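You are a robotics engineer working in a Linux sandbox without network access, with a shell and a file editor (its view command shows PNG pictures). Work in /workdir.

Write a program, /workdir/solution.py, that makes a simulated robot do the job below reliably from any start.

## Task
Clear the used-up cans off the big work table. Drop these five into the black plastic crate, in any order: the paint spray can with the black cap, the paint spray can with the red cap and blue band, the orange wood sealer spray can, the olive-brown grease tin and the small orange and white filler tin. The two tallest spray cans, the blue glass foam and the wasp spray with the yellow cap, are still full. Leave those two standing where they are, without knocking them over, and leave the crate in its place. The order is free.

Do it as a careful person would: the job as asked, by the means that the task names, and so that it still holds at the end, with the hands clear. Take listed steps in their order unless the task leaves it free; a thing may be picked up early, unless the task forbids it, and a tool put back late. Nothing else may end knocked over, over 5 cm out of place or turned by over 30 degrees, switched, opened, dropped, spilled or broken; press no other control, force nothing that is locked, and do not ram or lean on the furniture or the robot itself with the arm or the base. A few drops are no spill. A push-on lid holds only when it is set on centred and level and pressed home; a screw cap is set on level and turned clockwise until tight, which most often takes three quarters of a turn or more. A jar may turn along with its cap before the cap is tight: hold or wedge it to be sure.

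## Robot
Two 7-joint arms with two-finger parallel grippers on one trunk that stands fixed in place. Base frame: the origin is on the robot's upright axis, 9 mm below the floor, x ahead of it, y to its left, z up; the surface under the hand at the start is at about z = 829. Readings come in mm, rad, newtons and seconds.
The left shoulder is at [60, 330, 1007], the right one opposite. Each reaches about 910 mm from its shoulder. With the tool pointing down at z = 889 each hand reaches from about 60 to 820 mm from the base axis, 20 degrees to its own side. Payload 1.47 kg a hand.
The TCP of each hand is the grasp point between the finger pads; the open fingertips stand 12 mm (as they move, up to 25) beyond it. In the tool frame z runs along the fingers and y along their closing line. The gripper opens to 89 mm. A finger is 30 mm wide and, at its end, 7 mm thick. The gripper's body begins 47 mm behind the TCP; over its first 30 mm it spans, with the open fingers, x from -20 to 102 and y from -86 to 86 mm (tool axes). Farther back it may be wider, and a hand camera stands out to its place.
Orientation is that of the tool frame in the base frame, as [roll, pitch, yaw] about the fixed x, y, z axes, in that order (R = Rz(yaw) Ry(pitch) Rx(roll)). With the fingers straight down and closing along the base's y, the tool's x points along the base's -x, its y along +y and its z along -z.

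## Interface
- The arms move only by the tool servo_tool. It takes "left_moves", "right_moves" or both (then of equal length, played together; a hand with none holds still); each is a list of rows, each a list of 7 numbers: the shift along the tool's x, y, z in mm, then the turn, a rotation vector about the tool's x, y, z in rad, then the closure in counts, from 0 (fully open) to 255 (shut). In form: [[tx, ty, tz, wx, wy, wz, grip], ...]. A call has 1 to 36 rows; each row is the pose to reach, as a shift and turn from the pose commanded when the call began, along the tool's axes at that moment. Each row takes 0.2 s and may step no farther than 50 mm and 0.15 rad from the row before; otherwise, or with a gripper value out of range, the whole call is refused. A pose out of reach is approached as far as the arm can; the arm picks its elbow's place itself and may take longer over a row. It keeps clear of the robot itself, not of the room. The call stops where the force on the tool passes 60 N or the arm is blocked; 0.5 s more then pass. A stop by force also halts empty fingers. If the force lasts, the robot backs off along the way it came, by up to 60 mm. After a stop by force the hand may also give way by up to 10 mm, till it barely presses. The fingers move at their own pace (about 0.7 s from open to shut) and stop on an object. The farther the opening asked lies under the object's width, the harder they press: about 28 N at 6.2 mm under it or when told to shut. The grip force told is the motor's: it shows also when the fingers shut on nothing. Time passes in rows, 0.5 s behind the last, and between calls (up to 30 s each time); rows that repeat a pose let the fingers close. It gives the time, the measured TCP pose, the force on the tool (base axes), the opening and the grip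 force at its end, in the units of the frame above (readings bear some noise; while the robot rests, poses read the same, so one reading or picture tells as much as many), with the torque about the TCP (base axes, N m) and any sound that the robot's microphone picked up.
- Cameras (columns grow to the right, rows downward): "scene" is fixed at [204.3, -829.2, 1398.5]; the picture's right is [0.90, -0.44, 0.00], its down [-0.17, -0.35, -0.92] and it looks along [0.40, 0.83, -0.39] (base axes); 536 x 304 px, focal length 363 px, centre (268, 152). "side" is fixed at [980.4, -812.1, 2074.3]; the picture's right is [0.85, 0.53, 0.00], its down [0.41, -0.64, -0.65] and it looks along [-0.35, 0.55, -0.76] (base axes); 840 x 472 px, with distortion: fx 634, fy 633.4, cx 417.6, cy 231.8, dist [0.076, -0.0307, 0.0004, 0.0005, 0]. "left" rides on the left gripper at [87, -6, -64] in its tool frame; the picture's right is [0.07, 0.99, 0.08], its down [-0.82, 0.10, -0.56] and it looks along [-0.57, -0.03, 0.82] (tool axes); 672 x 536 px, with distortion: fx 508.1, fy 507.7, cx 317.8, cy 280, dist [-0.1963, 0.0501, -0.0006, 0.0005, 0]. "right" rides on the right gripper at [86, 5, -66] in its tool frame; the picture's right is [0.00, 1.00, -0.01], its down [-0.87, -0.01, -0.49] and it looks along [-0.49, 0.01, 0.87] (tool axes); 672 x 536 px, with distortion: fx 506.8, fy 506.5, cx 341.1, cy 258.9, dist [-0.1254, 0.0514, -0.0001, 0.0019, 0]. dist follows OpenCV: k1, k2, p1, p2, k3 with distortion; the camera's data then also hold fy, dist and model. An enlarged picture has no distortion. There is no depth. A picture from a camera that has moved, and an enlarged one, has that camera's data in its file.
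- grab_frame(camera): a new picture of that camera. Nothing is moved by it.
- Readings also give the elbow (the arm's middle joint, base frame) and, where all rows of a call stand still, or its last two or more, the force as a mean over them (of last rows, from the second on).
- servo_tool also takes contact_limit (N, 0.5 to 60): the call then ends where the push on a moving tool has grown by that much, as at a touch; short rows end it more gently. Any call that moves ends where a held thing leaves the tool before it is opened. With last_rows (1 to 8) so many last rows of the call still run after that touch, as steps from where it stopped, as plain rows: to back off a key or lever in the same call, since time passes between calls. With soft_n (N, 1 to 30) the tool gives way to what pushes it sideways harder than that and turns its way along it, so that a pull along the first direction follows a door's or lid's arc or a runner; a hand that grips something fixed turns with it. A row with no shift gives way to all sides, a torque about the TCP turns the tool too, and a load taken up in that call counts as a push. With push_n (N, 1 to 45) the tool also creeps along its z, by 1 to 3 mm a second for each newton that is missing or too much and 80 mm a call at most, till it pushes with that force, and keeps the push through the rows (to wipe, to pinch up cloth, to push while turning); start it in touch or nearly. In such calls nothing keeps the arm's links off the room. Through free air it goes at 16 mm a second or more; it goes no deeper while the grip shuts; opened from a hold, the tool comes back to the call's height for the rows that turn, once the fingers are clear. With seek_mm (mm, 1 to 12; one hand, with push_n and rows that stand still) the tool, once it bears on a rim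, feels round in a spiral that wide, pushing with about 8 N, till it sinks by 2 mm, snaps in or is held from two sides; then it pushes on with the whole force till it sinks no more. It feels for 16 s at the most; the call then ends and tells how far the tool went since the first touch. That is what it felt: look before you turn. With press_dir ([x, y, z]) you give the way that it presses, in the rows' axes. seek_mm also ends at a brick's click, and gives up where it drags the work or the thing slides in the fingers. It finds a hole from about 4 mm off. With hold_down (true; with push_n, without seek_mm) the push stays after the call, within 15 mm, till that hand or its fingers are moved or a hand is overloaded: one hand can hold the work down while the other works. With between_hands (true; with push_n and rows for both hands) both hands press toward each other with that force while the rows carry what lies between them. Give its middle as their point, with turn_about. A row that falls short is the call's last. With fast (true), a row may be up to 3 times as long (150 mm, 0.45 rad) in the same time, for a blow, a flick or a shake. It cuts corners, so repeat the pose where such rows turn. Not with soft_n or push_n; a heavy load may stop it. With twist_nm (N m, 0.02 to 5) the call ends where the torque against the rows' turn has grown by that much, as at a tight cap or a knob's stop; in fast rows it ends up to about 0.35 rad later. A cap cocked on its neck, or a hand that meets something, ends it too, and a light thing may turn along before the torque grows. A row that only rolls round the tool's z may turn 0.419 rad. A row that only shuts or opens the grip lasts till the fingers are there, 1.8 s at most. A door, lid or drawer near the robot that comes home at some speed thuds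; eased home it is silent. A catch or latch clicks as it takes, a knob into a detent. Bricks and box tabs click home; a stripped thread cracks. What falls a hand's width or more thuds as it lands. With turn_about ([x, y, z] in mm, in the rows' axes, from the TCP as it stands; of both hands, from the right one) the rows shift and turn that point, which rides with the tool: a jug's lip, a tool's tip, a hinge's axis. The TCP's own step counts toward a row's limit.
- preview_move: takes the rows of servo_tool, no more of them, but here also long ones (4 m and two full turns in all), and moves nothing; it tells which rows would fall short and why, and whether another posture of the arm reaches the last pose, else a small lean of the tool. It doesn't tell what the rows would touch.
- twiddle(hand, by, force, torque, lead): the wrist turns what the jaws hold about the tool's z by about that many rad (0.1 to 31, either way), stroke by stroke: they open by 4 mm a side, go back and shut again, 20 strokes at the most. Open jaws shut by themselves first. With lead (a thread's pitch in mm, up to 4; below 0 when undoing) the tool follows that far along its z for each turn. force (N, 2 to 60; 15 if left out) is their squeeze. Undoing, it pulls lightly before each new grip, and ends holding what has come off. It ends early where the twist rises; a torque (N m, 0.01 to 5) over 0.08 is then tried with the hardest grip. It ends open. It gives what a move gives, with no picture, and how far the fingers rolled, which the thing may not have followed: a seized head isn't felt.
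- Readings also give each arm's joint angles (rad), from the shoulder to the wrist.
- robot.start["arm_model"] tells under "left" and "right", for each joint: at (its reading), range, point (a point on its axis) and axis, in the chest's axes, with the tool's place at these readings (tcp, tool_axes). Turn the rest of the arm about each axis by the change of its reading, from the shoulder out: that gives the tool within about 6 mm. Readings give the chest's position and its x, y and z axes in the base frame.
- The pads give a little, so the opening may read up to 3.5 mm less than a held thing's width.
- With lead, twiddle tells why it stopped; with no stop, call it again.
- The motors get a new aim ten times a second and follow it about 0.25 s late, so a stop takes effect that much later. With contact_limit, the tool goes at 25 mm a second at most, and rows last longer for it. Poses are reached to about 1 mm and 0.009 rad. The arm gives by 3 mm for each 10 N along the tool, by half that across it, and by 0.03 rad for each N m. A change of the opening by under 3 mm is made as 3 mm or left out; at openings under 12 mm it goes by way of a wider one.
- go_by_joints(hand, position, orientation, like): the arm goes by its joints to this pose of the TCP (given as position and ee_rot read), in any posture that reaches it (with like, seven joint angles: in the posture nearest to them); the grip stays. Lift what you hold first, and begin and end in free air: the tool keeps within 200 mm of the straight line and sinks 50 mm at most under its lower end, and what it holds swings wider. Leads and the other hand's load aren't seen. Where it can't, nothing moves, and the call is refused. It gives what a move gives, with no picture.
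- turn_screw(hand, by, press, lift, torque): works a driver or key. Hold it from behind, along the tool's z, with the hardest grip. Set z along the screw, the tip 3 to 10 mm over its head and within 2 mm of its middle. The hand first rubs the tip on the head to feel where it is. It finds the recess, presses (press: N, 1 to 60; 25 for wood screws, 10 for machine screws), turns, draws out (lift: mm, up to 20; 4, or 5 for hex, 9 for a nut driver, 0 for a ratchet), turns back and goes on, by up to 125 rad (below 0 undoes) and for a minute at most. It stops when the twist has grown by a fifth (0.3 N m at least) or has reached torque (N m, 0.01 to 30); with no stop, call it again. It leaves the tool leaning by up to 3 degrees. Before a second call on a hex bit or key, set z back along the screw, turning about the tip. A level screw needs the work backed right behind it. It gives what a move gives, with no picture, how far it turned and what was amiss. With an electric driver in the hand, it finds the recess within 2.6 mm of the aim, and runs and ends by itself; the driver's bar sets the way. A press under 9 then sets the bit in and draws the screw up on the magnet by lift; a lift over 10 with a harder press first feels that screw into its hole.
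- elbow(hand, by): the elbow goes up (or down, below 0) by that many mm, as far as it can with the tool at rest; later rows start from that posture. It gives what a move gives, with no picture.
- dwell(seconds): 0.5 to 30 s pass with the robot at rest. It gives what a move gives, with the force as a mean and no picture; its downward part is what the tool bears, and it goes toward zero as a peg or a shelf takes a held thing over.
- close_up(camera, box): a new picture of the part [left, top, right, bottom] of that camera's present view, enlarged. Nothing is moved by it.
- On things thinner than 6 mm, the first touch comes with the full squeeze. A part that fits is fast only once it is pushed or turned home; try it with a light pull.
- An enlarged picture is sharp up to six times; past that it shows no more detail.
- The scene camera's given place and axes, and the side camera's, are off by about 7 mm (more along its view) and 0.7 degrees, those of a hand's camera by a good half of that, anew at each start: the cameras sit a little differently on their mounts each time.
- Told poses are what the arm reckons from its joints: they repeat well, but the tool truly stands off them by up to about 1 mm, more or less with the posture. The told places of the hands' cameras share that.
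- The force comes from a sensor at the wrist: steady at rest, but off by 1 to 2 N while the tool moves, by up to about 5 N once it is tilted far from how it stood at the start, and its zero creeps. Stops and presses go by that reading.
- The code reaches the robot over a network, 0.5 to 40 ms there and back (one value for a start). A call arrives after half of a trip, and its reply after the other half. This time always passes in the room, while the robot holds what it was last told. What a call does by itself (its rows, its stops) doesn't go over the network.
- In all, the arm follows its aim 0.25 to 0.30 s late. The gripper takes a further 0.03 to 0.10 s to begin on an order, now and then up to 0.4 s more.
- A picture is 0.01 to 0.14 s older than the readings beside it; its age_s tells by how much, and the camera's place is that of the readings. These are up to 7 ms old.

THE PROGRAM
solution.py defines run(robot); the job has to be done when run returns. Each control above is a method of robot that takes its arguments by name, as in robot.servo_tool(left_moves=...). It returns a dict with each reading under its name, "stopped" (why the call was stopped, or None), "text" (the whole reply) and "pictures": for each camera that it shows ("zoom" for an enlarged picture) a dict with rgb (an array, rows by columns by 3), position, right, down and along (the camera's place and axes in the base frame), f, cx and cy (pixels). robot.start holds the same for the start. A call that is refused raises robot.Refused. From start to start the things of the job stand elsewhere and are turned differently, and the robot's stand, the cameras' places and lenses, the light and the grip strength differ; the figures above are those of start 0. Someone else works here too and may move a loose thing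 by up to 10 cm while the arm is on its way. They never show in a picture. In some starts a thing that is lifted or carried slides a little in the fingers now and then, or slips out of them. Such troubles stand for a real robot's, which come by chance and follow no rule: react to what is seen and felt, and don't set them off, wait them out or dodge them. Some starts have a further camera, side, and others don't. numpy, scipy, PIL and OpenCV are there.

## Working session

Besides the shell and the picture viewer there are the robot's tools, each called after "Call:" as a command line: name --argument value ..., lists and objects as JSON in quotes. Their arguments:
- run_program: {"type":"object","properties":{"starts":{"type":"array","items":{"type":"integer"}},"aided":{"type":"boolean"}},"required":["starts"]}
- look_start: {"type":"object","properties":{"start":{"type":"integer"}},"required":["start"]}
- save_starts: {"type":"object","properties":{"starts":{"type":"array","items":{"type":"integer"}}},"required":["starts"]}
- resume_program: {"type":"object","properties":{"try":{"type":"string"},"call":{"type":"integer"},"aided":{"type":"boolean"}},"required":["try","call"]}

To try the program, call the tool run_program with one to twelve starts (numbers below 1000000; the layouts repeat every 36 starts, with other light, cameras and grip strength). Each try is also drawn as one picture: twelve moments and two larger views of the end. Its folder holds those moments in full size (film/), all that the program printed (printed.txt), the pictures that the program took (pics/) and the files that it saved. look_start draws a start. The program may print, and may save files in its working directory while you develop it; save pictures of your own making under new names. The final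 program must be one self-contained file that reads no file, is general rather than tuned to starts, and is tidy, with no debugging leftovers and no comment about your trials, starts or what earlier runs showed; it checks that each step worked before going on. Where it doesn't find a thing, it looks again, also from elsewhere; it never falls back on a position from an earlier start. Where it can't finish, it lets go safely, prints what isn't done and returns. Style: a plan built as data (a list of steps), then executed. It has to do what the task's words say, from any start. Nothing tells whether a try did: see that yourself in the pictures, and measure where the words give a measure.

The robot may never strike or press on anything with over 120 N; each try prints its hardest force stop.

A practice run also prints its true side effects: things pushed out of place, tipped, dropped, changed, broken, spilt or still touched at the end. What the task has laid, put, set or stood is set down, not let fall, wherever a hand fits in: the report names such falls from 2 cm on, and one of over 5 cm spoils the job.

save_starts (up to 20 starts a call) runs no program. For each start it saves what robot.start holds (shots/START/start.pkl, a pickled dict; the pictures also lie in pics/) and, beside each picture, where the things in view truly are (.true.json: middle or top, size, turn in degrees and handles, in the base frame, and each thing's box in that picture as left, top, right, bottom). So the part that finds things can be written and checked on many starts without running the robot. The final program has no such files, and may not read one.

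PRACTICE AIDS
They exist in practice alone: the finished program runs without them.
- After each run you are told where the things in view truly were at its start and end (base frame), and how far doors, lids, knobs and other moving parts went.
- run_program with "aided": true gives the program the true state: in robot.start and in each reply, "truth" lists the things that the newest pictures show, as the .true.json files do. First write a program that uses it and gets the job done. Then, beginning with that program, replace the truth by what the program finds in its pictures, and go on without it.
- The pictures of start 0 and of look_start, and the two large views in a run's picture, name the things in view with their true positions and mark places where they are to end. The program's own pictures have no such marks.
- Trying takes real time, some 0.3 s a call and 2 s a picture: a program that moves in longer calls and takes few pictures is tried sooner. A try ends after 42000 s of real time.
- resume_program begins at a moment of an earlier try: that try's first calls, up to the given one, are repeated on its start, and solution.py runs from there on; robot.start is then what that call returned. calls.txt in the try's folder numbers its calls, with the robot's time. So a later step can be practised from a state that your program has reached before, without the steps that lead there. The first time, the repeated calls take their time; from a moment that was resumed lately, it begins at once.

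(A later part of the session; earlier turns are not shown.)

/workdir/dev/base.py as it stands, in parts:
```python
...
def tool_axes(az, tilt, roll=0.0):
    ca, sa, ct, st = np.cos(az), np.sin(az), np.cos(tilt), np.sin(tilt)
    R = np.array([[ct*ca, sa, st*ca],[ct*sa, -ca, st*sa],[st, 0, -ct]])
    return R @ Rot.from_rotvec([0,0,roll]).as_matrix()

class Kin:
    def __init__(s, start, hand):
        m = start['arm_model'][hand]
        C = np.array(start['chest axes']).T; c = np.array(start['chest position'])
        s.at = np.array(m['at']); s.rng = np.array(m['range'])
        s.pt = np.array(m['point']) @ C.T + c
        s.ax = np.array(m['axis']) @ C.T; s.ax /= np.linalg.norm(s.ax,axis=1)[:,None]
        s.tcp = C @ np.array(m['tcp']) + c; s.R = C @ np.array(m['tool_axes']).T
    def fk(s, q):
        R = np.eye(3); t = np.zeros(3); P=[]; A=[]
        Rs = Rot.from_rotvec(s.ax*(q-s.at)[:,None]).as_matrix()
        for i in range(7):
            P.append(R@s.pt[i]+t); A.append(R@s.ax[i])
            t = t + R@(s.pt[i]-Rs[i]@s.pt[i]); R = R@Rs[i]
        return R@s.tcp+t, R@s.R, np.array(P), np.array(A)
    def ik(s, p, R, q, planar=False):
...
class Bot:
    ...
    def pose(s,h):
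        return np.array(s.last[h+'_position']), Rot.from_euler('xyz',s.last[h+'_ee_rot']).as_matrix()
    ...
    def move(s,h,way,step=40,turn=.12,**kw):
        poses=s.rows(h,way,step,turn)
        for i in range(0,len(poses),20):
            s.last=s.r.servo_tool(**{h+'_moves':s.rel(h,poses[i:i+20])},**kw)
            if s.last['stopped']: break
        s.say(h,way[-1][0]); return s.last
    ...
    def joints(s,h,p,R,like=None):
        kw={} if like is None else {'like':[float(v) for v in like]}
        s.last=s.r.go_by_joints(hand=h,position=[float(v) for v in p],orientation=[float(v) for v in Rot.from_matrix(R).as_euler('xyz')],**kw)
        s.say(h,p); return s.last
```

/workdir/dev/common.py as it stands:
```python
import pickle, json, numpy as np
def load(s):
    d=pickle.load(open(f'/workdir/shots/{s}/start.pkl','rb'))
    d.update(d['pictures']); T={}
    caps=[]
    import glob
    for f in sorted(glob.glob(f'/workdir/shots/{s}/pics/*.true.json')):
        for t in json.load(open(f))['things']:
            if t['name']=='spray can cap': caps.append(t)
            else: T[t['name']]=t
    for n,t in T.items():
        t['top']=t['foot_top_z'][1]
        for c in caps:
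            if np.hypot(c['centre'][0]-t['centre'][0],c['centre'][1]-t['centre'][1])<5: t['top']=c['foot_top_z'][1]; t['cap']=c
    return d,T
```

```bash
cd /workdir/runs/003_start0; ls . pics; cat calls.txt | cut -c1-150; grep -E "^(right|left) t|preview|short|\{'stop" printed.txt | cut -c1-600
```

```text
.:
calls.txt
film
film.png
pics
printed.txt
solution.py

pics:
000_left.json
000_left.png
000_right.json
000_right.png
000_scene.json
000_scene.png
000_side.json
000_side.png
006_left.json
006_left.png
007_right.json
007_right.png
011_left.json
011_left.png
014_left.json
014_left.png
016_left.json
016_left.png
025_right.json
025_right.png
027_right.json
027_right.png
032_right.json
032_right.png
037_right.json
037_right.png
044_right.json
044_right.png
1 1.0 s servo_tool
2 2.1 s servo_tool
3 5.4 s go_by_joints
4 9.0 s go_by_joints
5 9.0 s grab_frame
6 9.1 s grab_frame
7 11.6 s servo_tool
8 15.8 s servo_tool
9 15.8 s grab_frame
10 20.0 s servo_tool
11 20.0 s grab_frame
12 21.0 s servo_tool
13 21.0 s grab_frame
14 22.0 s servo_tool
15 26.3 s servo_tool
16 29.6 s servo_tool
17 29.7 s preview_move
18 31.2 s servo_tool
19 32.4 s servo_tool
20 32.4 s grab_frame
21 36.6 s servo_tool
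22 36.7 s grab_frame
23 38.4 s servo_tool
24 39.5 s servo_tool
25 41.0 s dwell
26 41.0 s grab_frame
27 43.2 s servo_tool
28 45.9 s servo_tool
29 47.8 s servo_tool
30 47.8 s grab_frame
31 50.0 s servo_tool
32 53.1 s servo_tool
33 54.3 s servo_tool
34 55.4 s servo_tool
35 56.7 s servo_tool
36 56.7 s grab_frame
left t 1.0 aim [ 340.  194. 1300.] err [-0.2 -0.4  0.5] q [1.773, -0.438, -0.752, 1.246, -0.363, 2.19, -2.292] F [-0.1, 0.0, -0.3] gap 88.8 0.0 None []
right t 2.1 aim [ 383.  -82. 1300.] err [-0.6 -0.5  0.5] q [0.585, 0.126, 0.087, 0.852, -0.012, 2.159, -2.482] F [0.0, 0.3, 0.0] gap 88.8 0.0 None []
left t 5.4 aim [ 450.  330. 1330.] err [-0.2 -0.1  0.3] q [0.003, -0.445, 0.0, 1.59, -0.003, 1.477, 0.005] F [0.0, 0.0, -0.1] gap 88.8 0.2 None []
right t 9.0 aim [ 450. -330. 1330.] err [ 0.2 -0.2  0.4] q [-0.017, -0.447, 0.01, 1.592, 0.005, 1.471, -0.003] F [-0.2, 0.2, 2.3] gap 88.8 0.1 None []
right t 11.6 aim [ 520 -150 1250] err [-1.5 -0.2  0.7] q [0.216, 0.387, 0.3, 0.672, -0.131, 2.091, 0.429] F [0.2, 0.0, 0.2] gap 88.8 0.0 None []
left t 15.8 aim [ 520  170 1230] err [ 0.4  0.  -0.2] q [1.689, -1.042, -1.4, 2.115, 1.152, 1.045, -2.033] F [0.7, 0.0, -1.1] gap 88.8 0.1 None []
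right t 20.0 aim [ 520 -150 1250] err [ 1.   0.6 -1.3] q [0.138, 0.429, 0.49, 0.632, -0.23, 2.117, -1.103] F [-0.4, 0.0, 0.1] gap 88.8 0.0 None []
right t 21.0 aim [ 520. -150. 1249.] err [0. 0. 0.] q [0.129, 0.419, 0.492, 0.649, -0.225, 2.108, -1.103] F [-0.2, -0.1, 0.5] gap 64.8 0.0 None []
right t 22.0 aim [ 520. -150. 1249.] err [0. 0. 0.] q [0.129, 0.419, 0.492, 0.649, -0.225, 2.108, -1.103] F [-0.1, -0.2, 0.4] gap 88.8 0.1 None []
left t 26.3 aim [ 450  330 1330] err [0.7 1.1 0.1] q [-0.005, -0.447, 0.0, 1.593, 0.005, 1.468, -0.009] F [0.0, 0.4, 0.1] gap 88.8 0.1 None []
right t 29.6 aim [ 450 -330 1330] err [-0.3 -0.2 -0.7] q [-0.377, -0.463, 0.211, 1.588, 0.176, 1.491, -0.131] F [-0.4, 0.6, 2.2] gap 88.8 0.0 None []
{'stopped': None, 'text': 'right hand would fall short: row 3 (row 3: the arm is stretched; short by 251.0 mm and 0.0 rad; no clear posture reaches the last pose from here)', 'right hand would fall short': 'row 3 (row 3: the arm is stretched; short by 251.0 mm and 0.0 rad; no clear posture reaches the last pose from here)', 'truth': [{'name': 'black paint can', 'centre': [500.0, 424.0, 911.0], 'size': [62.0, 62.0, 165.0], 'yaw': -78.0, 'tilt': 0, 'foot_top_z': [829.0, 993.0]}, {'name': 'scrap crate', 'centre': [863.0, 17.0, 910.0], 'size': [384.0, 288.0, 163.0], 'yaw': -81.0, 'tilt': 0, 'foot_
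right t 31.2 aim [ 378. -312. 1172.] err [ 1.   0.  -0.5] q [-0.302, -1.094, 0.204, 2.512, 0.311, 1.019, -0.201] F [-0.2, 0.5, 3.0] gap 88.8 0.0 None []
right t 32.4 aim [ 378. -312. 1072.] err [0.2 1.2 0.7] q [-0.25, -1.189, 0.262, 2.819, 0.389, 0.819, -0.229] F [-0.5, 0.3, 3.1] gap 88.8 0.0 None []
right t 36.6 aim [ 436. -312. 1003.] err [-0.4  0.5 -0.2] q [-0.206, -0.838, 0.333, 2.889, 0.483, 0.386, -0.272] F [-0.6, 0.5, 3.2] gap 88.8 0.1 None []
right t 38.4 aim [ 436. -311. 1003.] err [0. 0. 0.] q [-0.206, -0.84, 0.337, 2.89, 0.482, 0.386, -0.271] F [-0.8, 1.0, 3.2] gap 61.0 27.4 None []
right t 39.5 aim [ 436. -312. 1043.] err [-0.1 -0.6 -0.3] q [-0.264, -0.892, 0.326, 2.791, 0.452, 0.546, -0.269] F [0.2, 0.5, -1.1] gap 61.0 27.6 None []
right t 43.2 aim [ 436. -312. 1293.] err [ 1.  -0.2  0.7] q [-0.379, -0.726, 0.222, 1.979, 0.271, 1.185, -0.169] F [0.1, 0.7, 3.0] gap 61.0 28.0 None []
right t 45.9 aim [ 600 -100 1260] err [-0.8  0.4 -2.7] q [-0.323, -0.091, 0.696, 1.585, 0.031, 0.93, 0.03] F [-0.1, 0.6, 3.5] gap 61.0 27.4 None []
right t 47.8 aim [ 800  -70 1190] err [-7.5 -0.1  1.5] q [0.206, 0.885, 0.571, 0.415, -0.51, 1.201, 0.087] F [0.7, 0.4, 3.1] gap 61.0 27.5 None []
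right t 50.0 aim [ 830  -70 1050] err [0.5 0.7 2.1] q [0.019, 0.874, 0.618, 0.92, -0.607, 0.775, 0.218] F [0.1, 0.2, 3.9] gap 61.0 27.1 None []
right t 53.1 aim [830 -70 990] err [-0.3  0.3 -1. ] q [-0.014, 0.883, 0.576, 1.089, -0.639, 0.599, 0.281] F [-0.2, 0.5, 3.8] gap 61.0 27.3 None []
right t 54.3 aim [830. -70. 990.] err [0. 0. 0.] q [-0.014, 0.881, 0.576, 1.087, -0.639, 0.602, 0.279] F [-0.3, 0.1, 3.5] gap 88.8 0.0 None []
right t 55.4 aim [ 787.  -85. 1043.] err [ 0.6 -0.7 -0.3] q [-0.126, 0.661, 0.634, 1.318, -0.581, 0.6, 0.29] F [0.1, 0.1, 3.9] gap 88.8 0.0 None []
right t 56.7 aim [ 788.  -86. 1143.] err [ 0.4  0.1 -0.4] q [-0.075, 0.677, 0.702, 1.012, -0.546, 0.892, 0.204] F [-0.3, 0.1, 3.7] gap 88.8 0.1 None []
```

View /workdir/runs/003_start0/film.png

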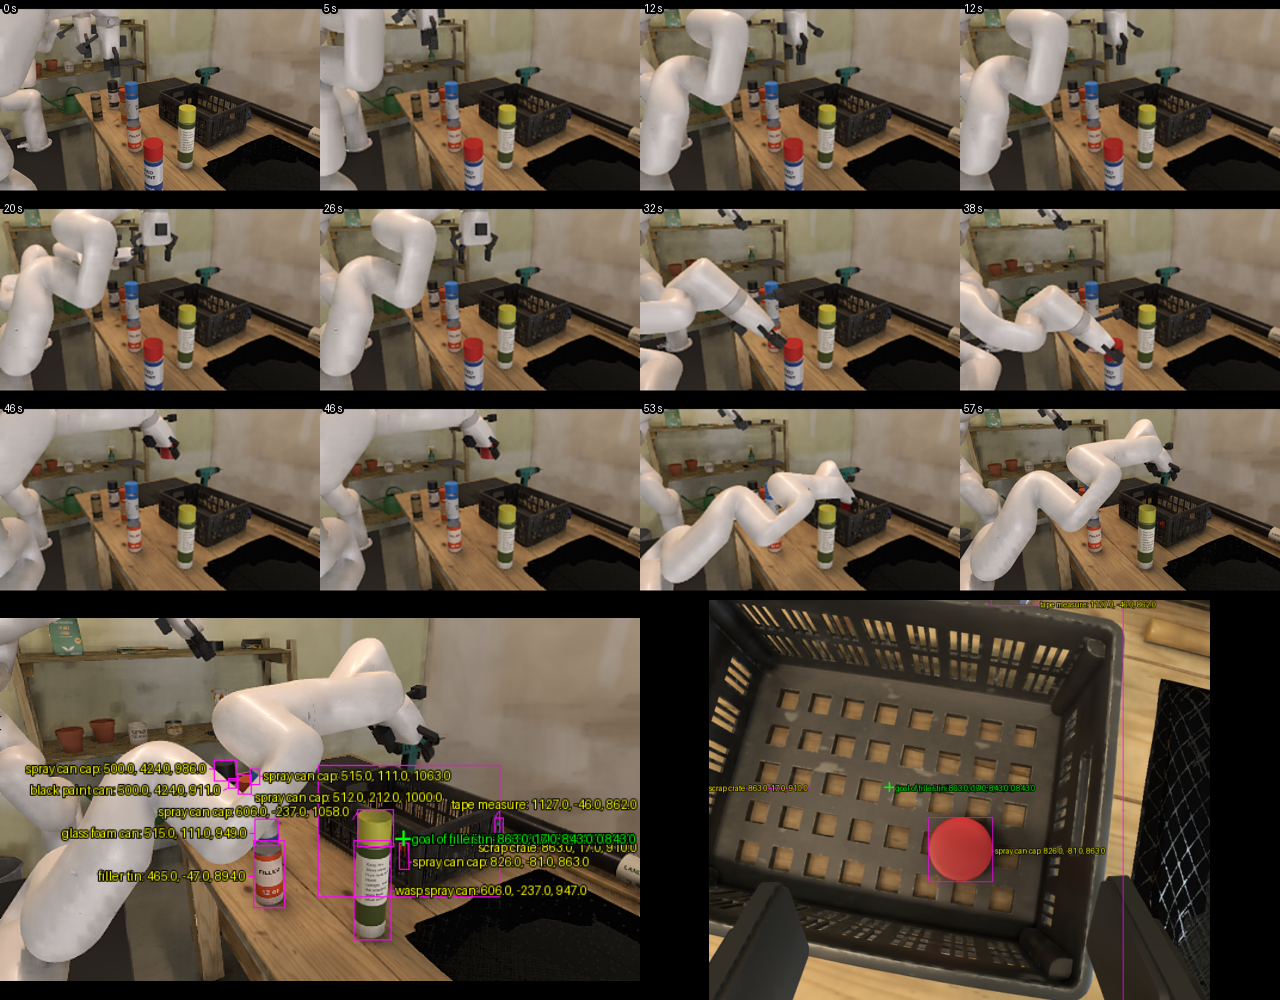

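```bash
cd /workdir/dev; cat > mont.py <<'E'
import cv2,sys,numpy as np
def mont(ims,n,out,w=None):
    ims=[cv2.imread(i) if isinstance(i,str) else i for i in ims]
    h0,w0=ims[0].shape[:2]; w=w or w0; h=int(h0*w/w0)
    ims=[cv2.resize(i,(w,h),interpolation=cv2.INTER_AREA) for i in ims]
    while len(ims)%n: ims.append(np.zeros_like(ims[0]))
    cv2.imwrite(out,np.vstack([np.hstack(ims[i:i+n]) for i in range(0,len(ims),n)]))
if __name__=='__main__': mont(sys.argv[3:],int(sys.argv[1]),'/workdir/dev/v.png',int(sys.argv[2]))
E
cd ../runs/003_start0/pics; python3 /workdir/dev/mont.py 3 560 006_left.png 007_right.png 011_left.png 014_left.png 016_left.png 025_right.png 027_right.png 032_right.png 037_right.png
```

```text
(no output)
```

View /workdir/dev/v.png

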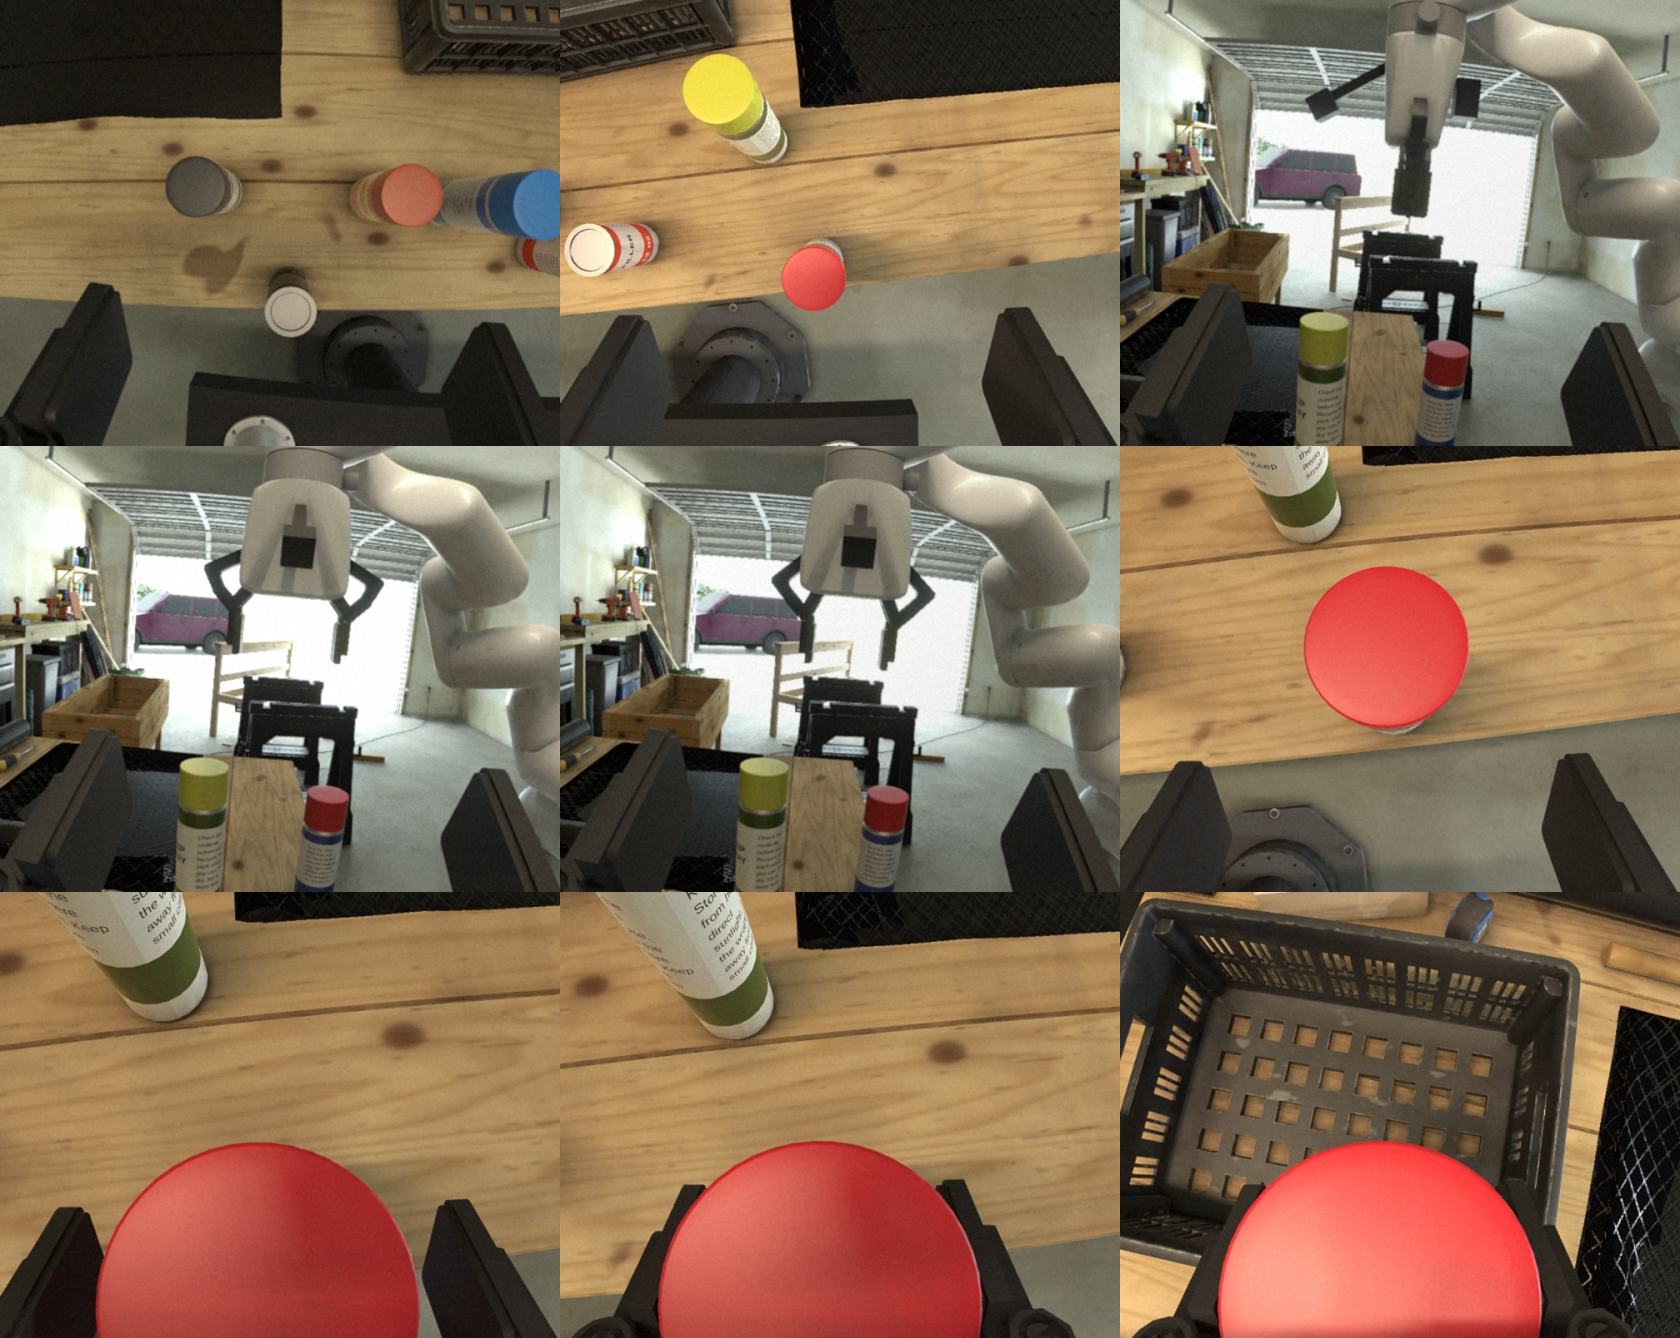

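```bash
cd /workdir/dev; cat > g.py <<'E'
import json,cv2,numpy as np
from base import *
def proj(c,P):
    M=np.array([c['right'],c['down'],c['along']]); v=(P-np.array(c['position']))@M.T
    x,y=v[...,0]/v[...,2],v[...,1]/v[...,2]; k1,k2,p1,p2,k3=c.get('dist',[0]*5); r=x*x+y*y; s=1+k1*r+k2*r*r
    return np.stack([c['f']*(x*s+2*p1*x*y+p2*(r+2*x*x))+c['cx'],c.get('fy',c['f'])*(y*s+p1*(r+2*y*y)+2*p2*x*y)+c['cy']],-1)
if __name__=='__main__':
  d='../runs/003_start0/pics/'
  out=[]
  for n,p,R,ax in (('011_left',[518.5,-150.2,1250.7],tool_axes(0,0),0),('014_left',[521,-149.4,1248.7],tool_axes(np.pi/2,0),1),('016_left',[520,-150,1249],tool_axes(np.pi/2,0),1)):
    c=json.load(open(d+n+'.json')); im=cv2.imread(d+n+'.png')
    print(R.T@(np.array(c['position'])-p))
    k=2.5
    u,v=np.meshgrid(np.arange(-110,120,1/k),np.arange(-200,30,1/k))
    P=np.array(p)+u[...,None]*R[:,ax]+v[...,None]*R[:,2]
    m=proj(c,P).astype(np.float32)-.5; o=cv2.remap(im,m[...,0],m[...,1],cv2.INTER_CUBIC)
    o=(255*(o/255.)**.7).astype(np.uint8)
    for a in range(-100,120,20):
        cv2.line(o,(int((a+110)*k),0),(int((a+110)*k),999),(0,255,0),1); cv2.putText(o,str(a),(int((a+110)*k),570),0,.4,(0,0,255))
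    for a in range(-200,30,20):
        cv2.line(o,(0,int((a+200)*k)),(999,int((a+200)*k)),(0,255,0),1); cv2.putText(o,str(a),(0,int((a+200)*k)),0,.4,(0,0,255))
    out.append(o)
  cv2.imwrite('v.png',np.hstack(out))
E
python3 g.py
```

```text
[   6.8 -414.5  -29.9]
[413.8   4.  -32.3]
[414.4   5.  -32.1]
```

View /workdir/dev/v.png

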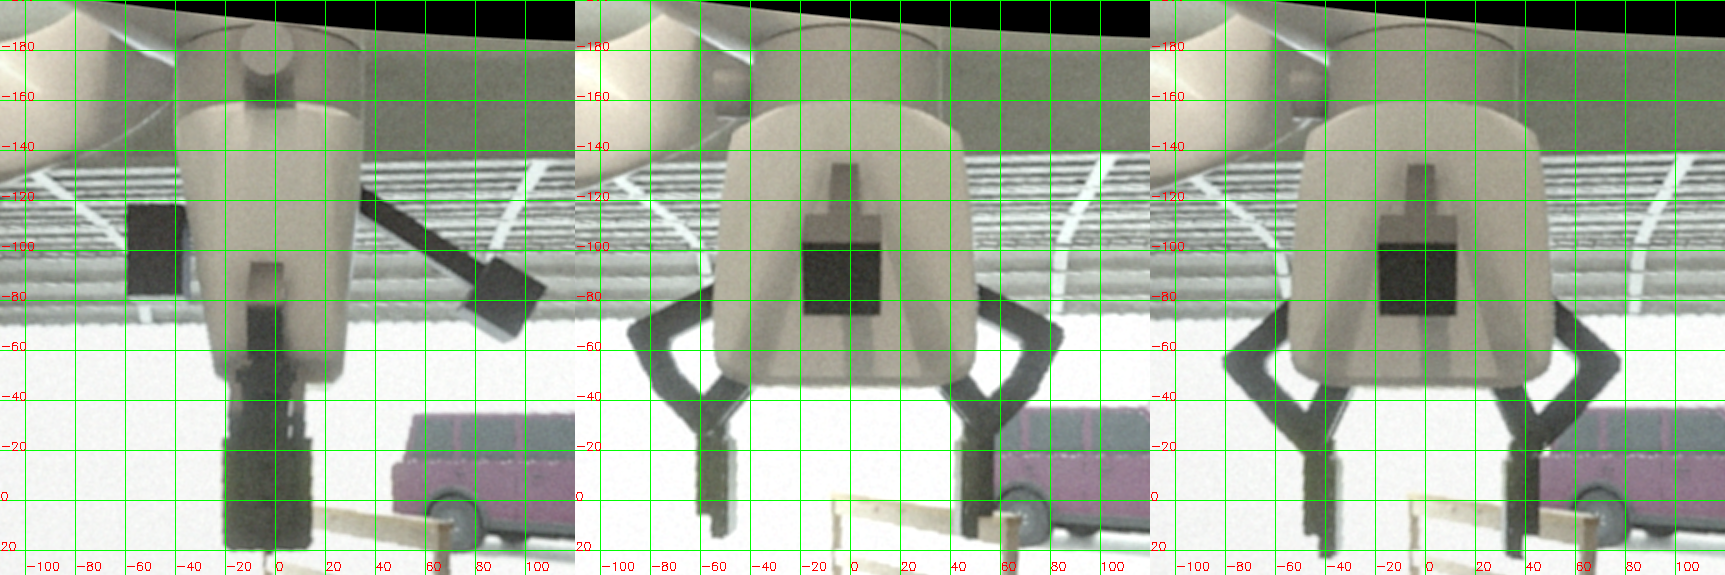

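```bash
cd /workdir/dev; cat > g2.py <<'E'
from g import *
from common import *
from mont import mont
np.set_printoptions(precision=3,suppress=True,linewidth=150)
def line(link,a,b,r,n): return [(link,*(np.array(a)+(np.array(b)-a)*t),r) for t in np.linspace(0,1,n)]
S=np.array(line(1,(0,-45,0),(0,45,0),55,3)+line(1,(0,0,60),(0,0,130),65,2)+line(2,(0,0,180),(25,0,250),52,3)+line(3,(52,-38,293),(52,38,293),52,3)+line(3,(10,-25,345),(10,25,345),52,2)+line(3,(-25,0,400),(-25,0,530),48,4)+line(4,(-25,-22,580),(-25,22,580),45,2)+line(4,(-25,-28,635),(-25,28,635),46,3)+line(5,(-101,0,615),(-101,0,715),44,4)+line(5,(-63,0,635),(-63,0,635),44,1))
def sph(k,q):
    def frames(q):
        R=np.eye(3);t=np.zeros(3);F=[]
        Rs = Rot.from_rotvec(k.ax*(q-k.at)[:,None]).as_matrix()
        for i in range(7):
            t=t+R@(k.pt[i]-Rs[i]@k.pt[i]);R=R@Rs[i];F.append((R,t))
        return F
    F0=frames(np.zeros(7));F=frames(np.array(q))
    return np.array([F[int(s[0])][0]@(F0[int(s[0])][0].T@(s[1:4]+k.pt[0]-F0[int(s[0])][1]))+F[int(s[0])][1] for s in S])
def draw(im,c,P):
    m=np.zeros(im.shape[:2],np.uint8)
    U=np.random.randn(300,3);U/=np.linalg.norm(U,axis=1)[:,None]
    for p,r in zip(P,S[:,4]):
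        v=(p-c['position']); 
        if v@c['along']<.6*np.linalg.norm(v): continue
        cv2.fillConvexPoly(m,cv2.convexHull(proj(c,p+r*U).astype(np.int32)),255)
    cv2.drawContours(im,cv2.findContours(m,1,1)[0],-1,(0,255,0),1)
d,T=load(0);k=Kin(d,'right')
c=json.load(open('../runs/003_start0/pics/014_left.json'));im=cv2.imread('../runs/003_start0/pics/014_left.png')
draw(im,c,sph(k,[0.138, 0.429, 0.49, 0.632, -0.23, 2.117, -1.103]))
ims=[]
for s,cam in((0,'side'),(11,'side'),(5,'scene')):
    d,T=load(s);i=d[cam]['rgb'][...,::-1].copy()
    for h in('left','right'): draw(i,d[cam],sph(Kin(d,h),d[h+'_joint angles']))
    ims.append(i)
mont(ims+[im],2,'v.png',760)
d,T=load(24);print(Kin(d,'right').fk(np.zeros(7))[2:],Kin(d,'right').fk(np.array(d['right_joint angles']))[0])
import re
Q=[np.array(eval(re.search(r'q (\[.*?\])',l).group(1))) for l in open('../runs/003_start0/printed.txt') if l.startswith('right t')]
for a,b in zip(Q[1:],Q[2:]):
    p0,R0=k.fk(a)[:2];p1,R1=k.fk(b)[:2];w=Rot.from_matrix(R0.T@R1).as_rotvec();q=a
    for t in np.linspace(0,1,30): q,e=k.ik(p0+(p1-p0)*t,R0@Rot.from_rotvec(w*t).as_matrix(),q)
    print(b[2]-a[2],q-b)
E
python3 g2.py
```

```text
(array([[  59.9  , -329.9  , 1006.9  ],
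       [  59.9  , -329.9  , 1006.9  ],
       [  59.884, -329.891, 1299.9  ],
       [ 112.349, -329.873, 1299.897],
       [  34.851, -329.931, 1642.405],
       [  34.851, -329.931, 1642.405],
       [ -41.148, -329.889, 1739.384]]), array([[ 0.,  0.,  1.],
       [-0.,  1.,  0.],
       [-0.,  0.,  1.],
       [ 0.,  1.,  0.],
       [-0., -0.,  1.],
       [ 0.,  1.,  0.],
       [ 0., -0.,  1.]])) [ 327.141 -329.935 1229.192]
0.29 [ 0.001 -0.    -0.002  0.     0.001 -0.    -0.   ]
0.19 [-0.008  0.002  0.017 -0.    -0.009  0.001  0.004]
0.0020000000000000018 [ 0.001  0.    -0.001 -0.001  0.     0.    -0.   ]
0.0 [0. 0. 0. 0. 0. 0. 0.]
-0.281 [-0.023 -0.002  0.012 -0.     0.011  0.002 -0.008]
-0.007000000000000006 [ 0.011  0.002 -0.005  0.001 -0.01  -0.003  0.008]
0.058000000000000024 [ 0.007  0.001 -0.005  0.001 -0.009 -0.002  0.007]
0.07100000000000001 [-0.005 -0.001  0.006 -0.001  0.01   0.002 -0.007]
0.0040000000000000036 [ 0.  0. -0.  0. -0. -0.  0.]
-0.01100000000000001 [ 0.012  0.003 -0.012  0.001 -0.018 -0.004  0.013]
-0.10400000000000001 [-0.01  -0.001  0.005 -0.     0.007  0.002 -0.006]
0.474 [-0.037 -0.003  0.034 -0.     0.007  0.    -0.004]
-0.125 [-0.004 -0.005  0.003  0.011 -0.001 -0.004  0.002]
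0.04700000000000004 [ 0.017 -0.01  -0.041  0.003  0.042 -0.01  -0.015]
-0.04200000000000004 [-0.005  0.003  0.01  -0.001 -0.011  0.003  0.005]
0.0 [-0.  0.  0. -0. -0.  0.  0.]
0.05800000000000005 [-0.005  0.003  0.008 -0.001 -0.008  0.002  0.004]
0.06799999999999995 [ 0.013 -0.007 -0.028  0.002  0.024 -0.006 -0.009]
```

View /workdir/dev/v.png

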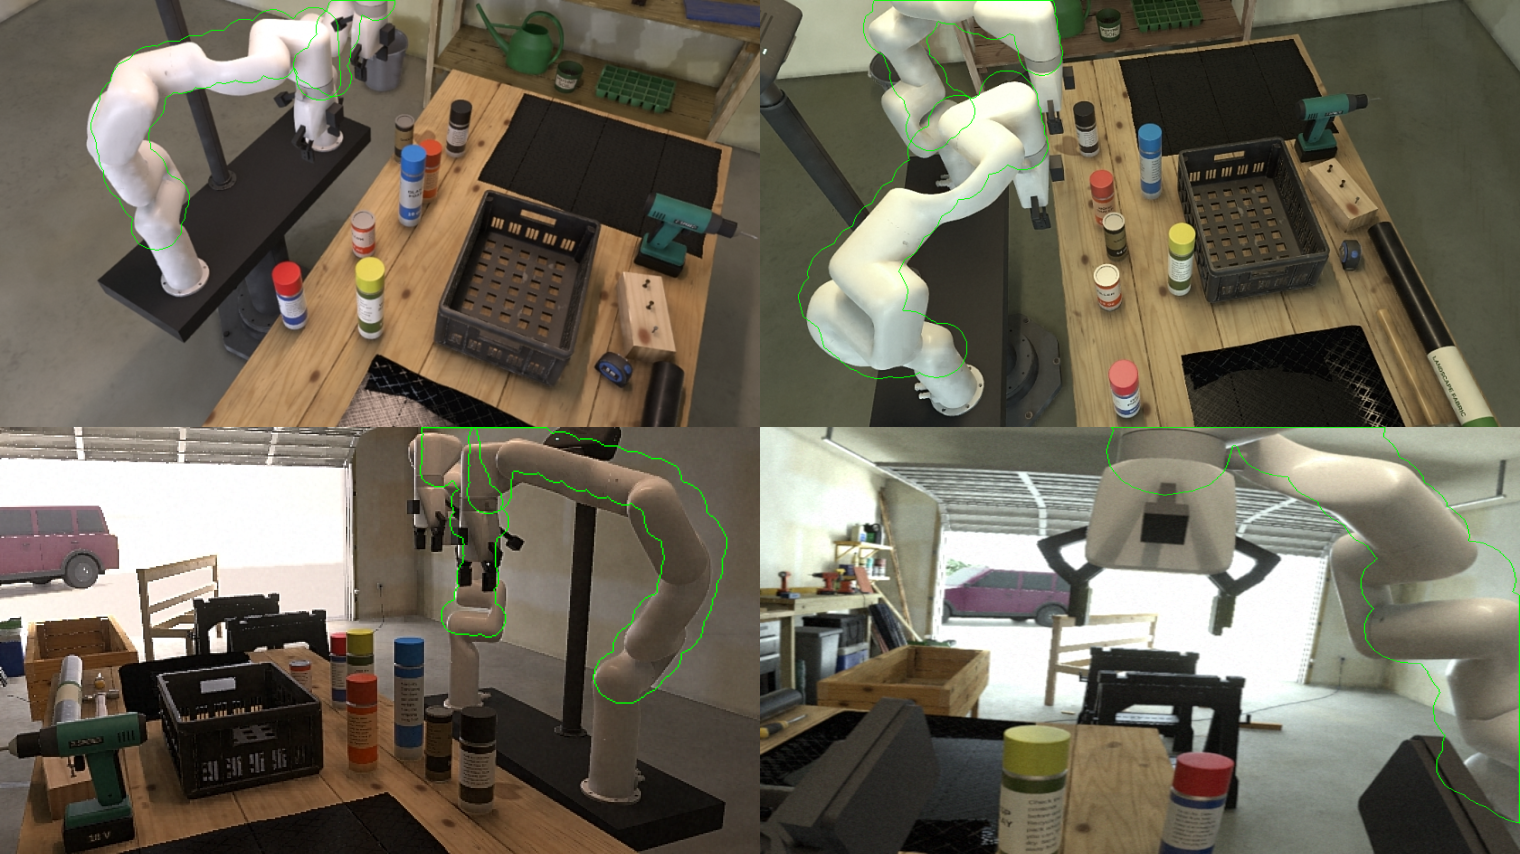

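```bash
cd /workdir/dev; cat > e2.py <<'E'

D=np.radians
def run(robot):
    b=Bot(robot); out=[]
    for h in ('left','right'):
        p,R=b.pose(h); b.move(h,[([p[0],p[1],1300],R)])
    for h,sg in (('left',1),('right',-1)):
        p=np.array([450,sg*330,1330.]);R=tool_axes(0,D(30))
        q,e=b.kin[h].ik(p,R,[0,-.3,0,1.4,0,1.5,0],True)
        b.joints(h,p,R,q)
    b.move('left',[([450,230,1330],tool_axes(D(-90),D(115)))])
    for q in ([0,.6,0,.97,0,0.3,0],[0,.9,1.57,0.0,0,0.0,0],[0,.6,0,.97,1.57,0.3,0]):
        q=np.array(q,float);p,R=b.kin['right'].fk(q)[:2]
        try: b.joints('right',p,R,q)
        except robot.Refused as e: print(e); continue
        r=robot.grab_frame(camera='left'); out.append((b.q('right'),r['pictures']['left']))
    pickle.dump(out,open('arm.pkl','wb'))
E
cat base.py e2.py > ../solution.py
```

```text
(no output)
```

Call:
run_program --starts '[0]' --aided true

```text
start 0: the program ran to its end; ended at 19 s after 10 calls; force stops 0; side effects: none; picture: runs/004_start0/film.png
truly, at the start (base frame, mm): black paint can middle [500.0, 424.0, 911.0], turned -78.0 degrees; scrap crate middle [863.0, 17.0, 910.0], turned -81.0 degrees; red paint can middle [436.0, -312.0, 920.0], turned -59.0 degrees; wood sealer can middle [512.0, 212.0, 918.0], turned -173.0 degrees; grease tin middle [376.0, 314.0, 904.0], turned 51.0 degrees; filler tin middle [465.0, -47.0, 894.0], turned -12.0 degrees; glass foam can middle [515.0, 111.0, 949.0], turned 56.0 degrees; wasp spray can middle [606.0, -237.0, 947.0], turned 111.0 degrees; spray can cap middle [515.0, 111.0, 1063.0], turned 56.0 degrees; spray can cap middle [512.0, 212.0, 1000.0], turned -173.0 degrees; spray can cap middle [436.0, -312.0, 1005.0],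 turned -59.0 degrees; spray can cap middle [606.0, -237.0, 1058.0], turned 111.0 degrees; spray can cap middle [500.0, 424.0, 986.0], turned -78.0 degrees
truly, at the end (base frame, mm): black paint can middle [500.0, 424.0, 911.0], turned -78.0 degrees; scrap crate middle [863.0, 17.0, 910.0], turned -81.0 degrees; red paint can middle [436.0, -312.0, 920.0], turned -59.0 degrees; wood sealer can middle [512.0, 212.0, 918.0], turned -173.0 degrees; grease tin middle [376.0, 314.0, 904.0], turned 51.0 degrees; filler tin middle [465.0, -47.0, 894.0], turned -12.0 degrees; glass foam can middle [515.0, 111.0, 949.0], turned 56.0 degrees; wasp spray can middle [606.0, -237.0, 947.0], turned 111.0 degrees; spray can cap middle [515.0, 111.0, 1063.0], turned 56.0 degrees; spray can cap middle [512.0, 212.0, 1000.0], turned -173.0 degrees; spray can cap middle [606.0, -237.0, 1058.0], turned 111.0 degrees; spray can cap middle [500.0, 424.0, 986.0], turned -78.0 degrees
left t 1.0 aim [ 340.  194. 1300.] err [-0.2 -0.4  0.5] q [1.773, -0.438, -0.752, 1.246, -0.363, 2.19, -2.292] F [-0.1, 0.0, -0.3] gap 88.8 0.0 None []
right t 2.1 aim [ 383.  -82. 1300.] err [-0.6 -0.5  0.5] q [0.585, 0.126, 0.087, 0.852, -0.012, 2.159, -2.482] F [0.0, 0.3, 0.0] gap 88.8 0.0 None []
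left t 5.4 aim [ 450.  330. 1330.] err [-0.2 -0.1  0.3] q [0.003, -0.445, 0.0, 1.59, -0.003, 1.477, 0.005] F [0.0, 0.0, -0.1] gap 88.8 0.2 None []
right t 9.0 aim [ 450. -330. 1330.] err [ 0.2 -0.2  0.4] q [-0.017, -0.447, 0.01, 1.592, 0.005, 1.471, -0.003] F [-0.2, 0.2, 2.3] gap 88.8 0.1 None []
left t 13.1 aim [ 450  230 1330] err [0.4 0.2 0.5] q [1.367, -1.084, -1.093, 2.171, 1.131, 1.056, -1.751] F [0.4, 0.2, 0.0] gap 88.8 0.1 None []
it found no way there; nothing moved
right t 16.9 aim [ 751. -431. 1556.] err [ 0.1  0.  -0.4] q [-0.328, 0.501, 0.38, 0.642, 2.662, 0.23, -1.251] F [2.2, 2.4, 6.9] gap 88.8 0.1 None []
right t 19.1 aim [ 870. -330. 1297.] err [ 0.1  0.1 -0.5] q [-0.023, 0.6, 0.042, 0.97, 1.545, 0.286, 0.005] F [0.7, 1.2, 7.4] gap 88.8 0.1 None []
```

```bash
cd /workdir/dev; cat > g3.py <<'E'
from g import *
from common import *
from mont import mont
np.set_printoptions(precision=1,suppress=True,linewidth=150)
def line(link,a,b,r,n): return [(link,*(np.array(a)+(np.array(b)-a)*t),r) for t in np.linspace(0,1,n)]
S=np.array(line(1,(0,-15,0),(0,90,0),58,3)+line(1,(0,92,50),(0,85,150),52,3)+line(1,(0,45,160),(0,0,165),54,2)+line(2,(0,0,215),(52,0,293),55,3)
 +line(3,(52,-45,293),(52,-90,293),52,2)+line(3,(35,-90,325),(-25,-80,425),48,4)+line(3,(-25,-40,435),(-25,0,440),50,2)+line(4,(-25,0,490),(-25,20,535),45,2)+line(4,(-25,55,565),(-25,60,635),44,3)+line(5,(-25,15,635),(-25,-20,635),48,2)+line(5,(-101,0,615),(-101,0,715),44,4)+line(5,(-63,0,635),(-63,0,635),46,1))
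src=open('g2.py').read(); exec(src[src.index('def sph'):src.index('d,T=load(0)')].replace('.6*np','.7*np'))
d,T=load(0);k=Kin(d,'right')
ims=[]
for q,c in pickle.load(open('../runs/004_start0/arm.pkl','rb')):
    im=c['rgb'][...,::-1].copy(); draw(im,c,sph(k,q)); ims.append(im[:380])
for s,cam in((0,'side'),(11,'side'),(5,'scene'),(6,'side')):
    d,T=load(s);i=d[cam]['rgb'][...,::-1].copy()
    for h in('left','right'): draw(i,d[cam],sph(Kin(d,h),d[h+'_joint angles']))
    ims.append(i)
mont(ims,2,'v.png',760)
a=np.array([0,-.447,0,1.59,0,1.47,0]);b=np.array([0,.6,0,.97,0,.3,0])
for t in np.linspace(0,1,6): print(k.fk(a+(b-a)*t)[0])
E
python3 g3.py
```

```text
[ 450.4 -329.9 1331.9]
[ 552.7 -329.9 1347.5]
[ 648.9 -329.9 1352.1]
[ 735.7 -329.9 1345. ]
[ 810.2 -329.9 1326.5]
[ 869.6 -329.9 1297. ]
```

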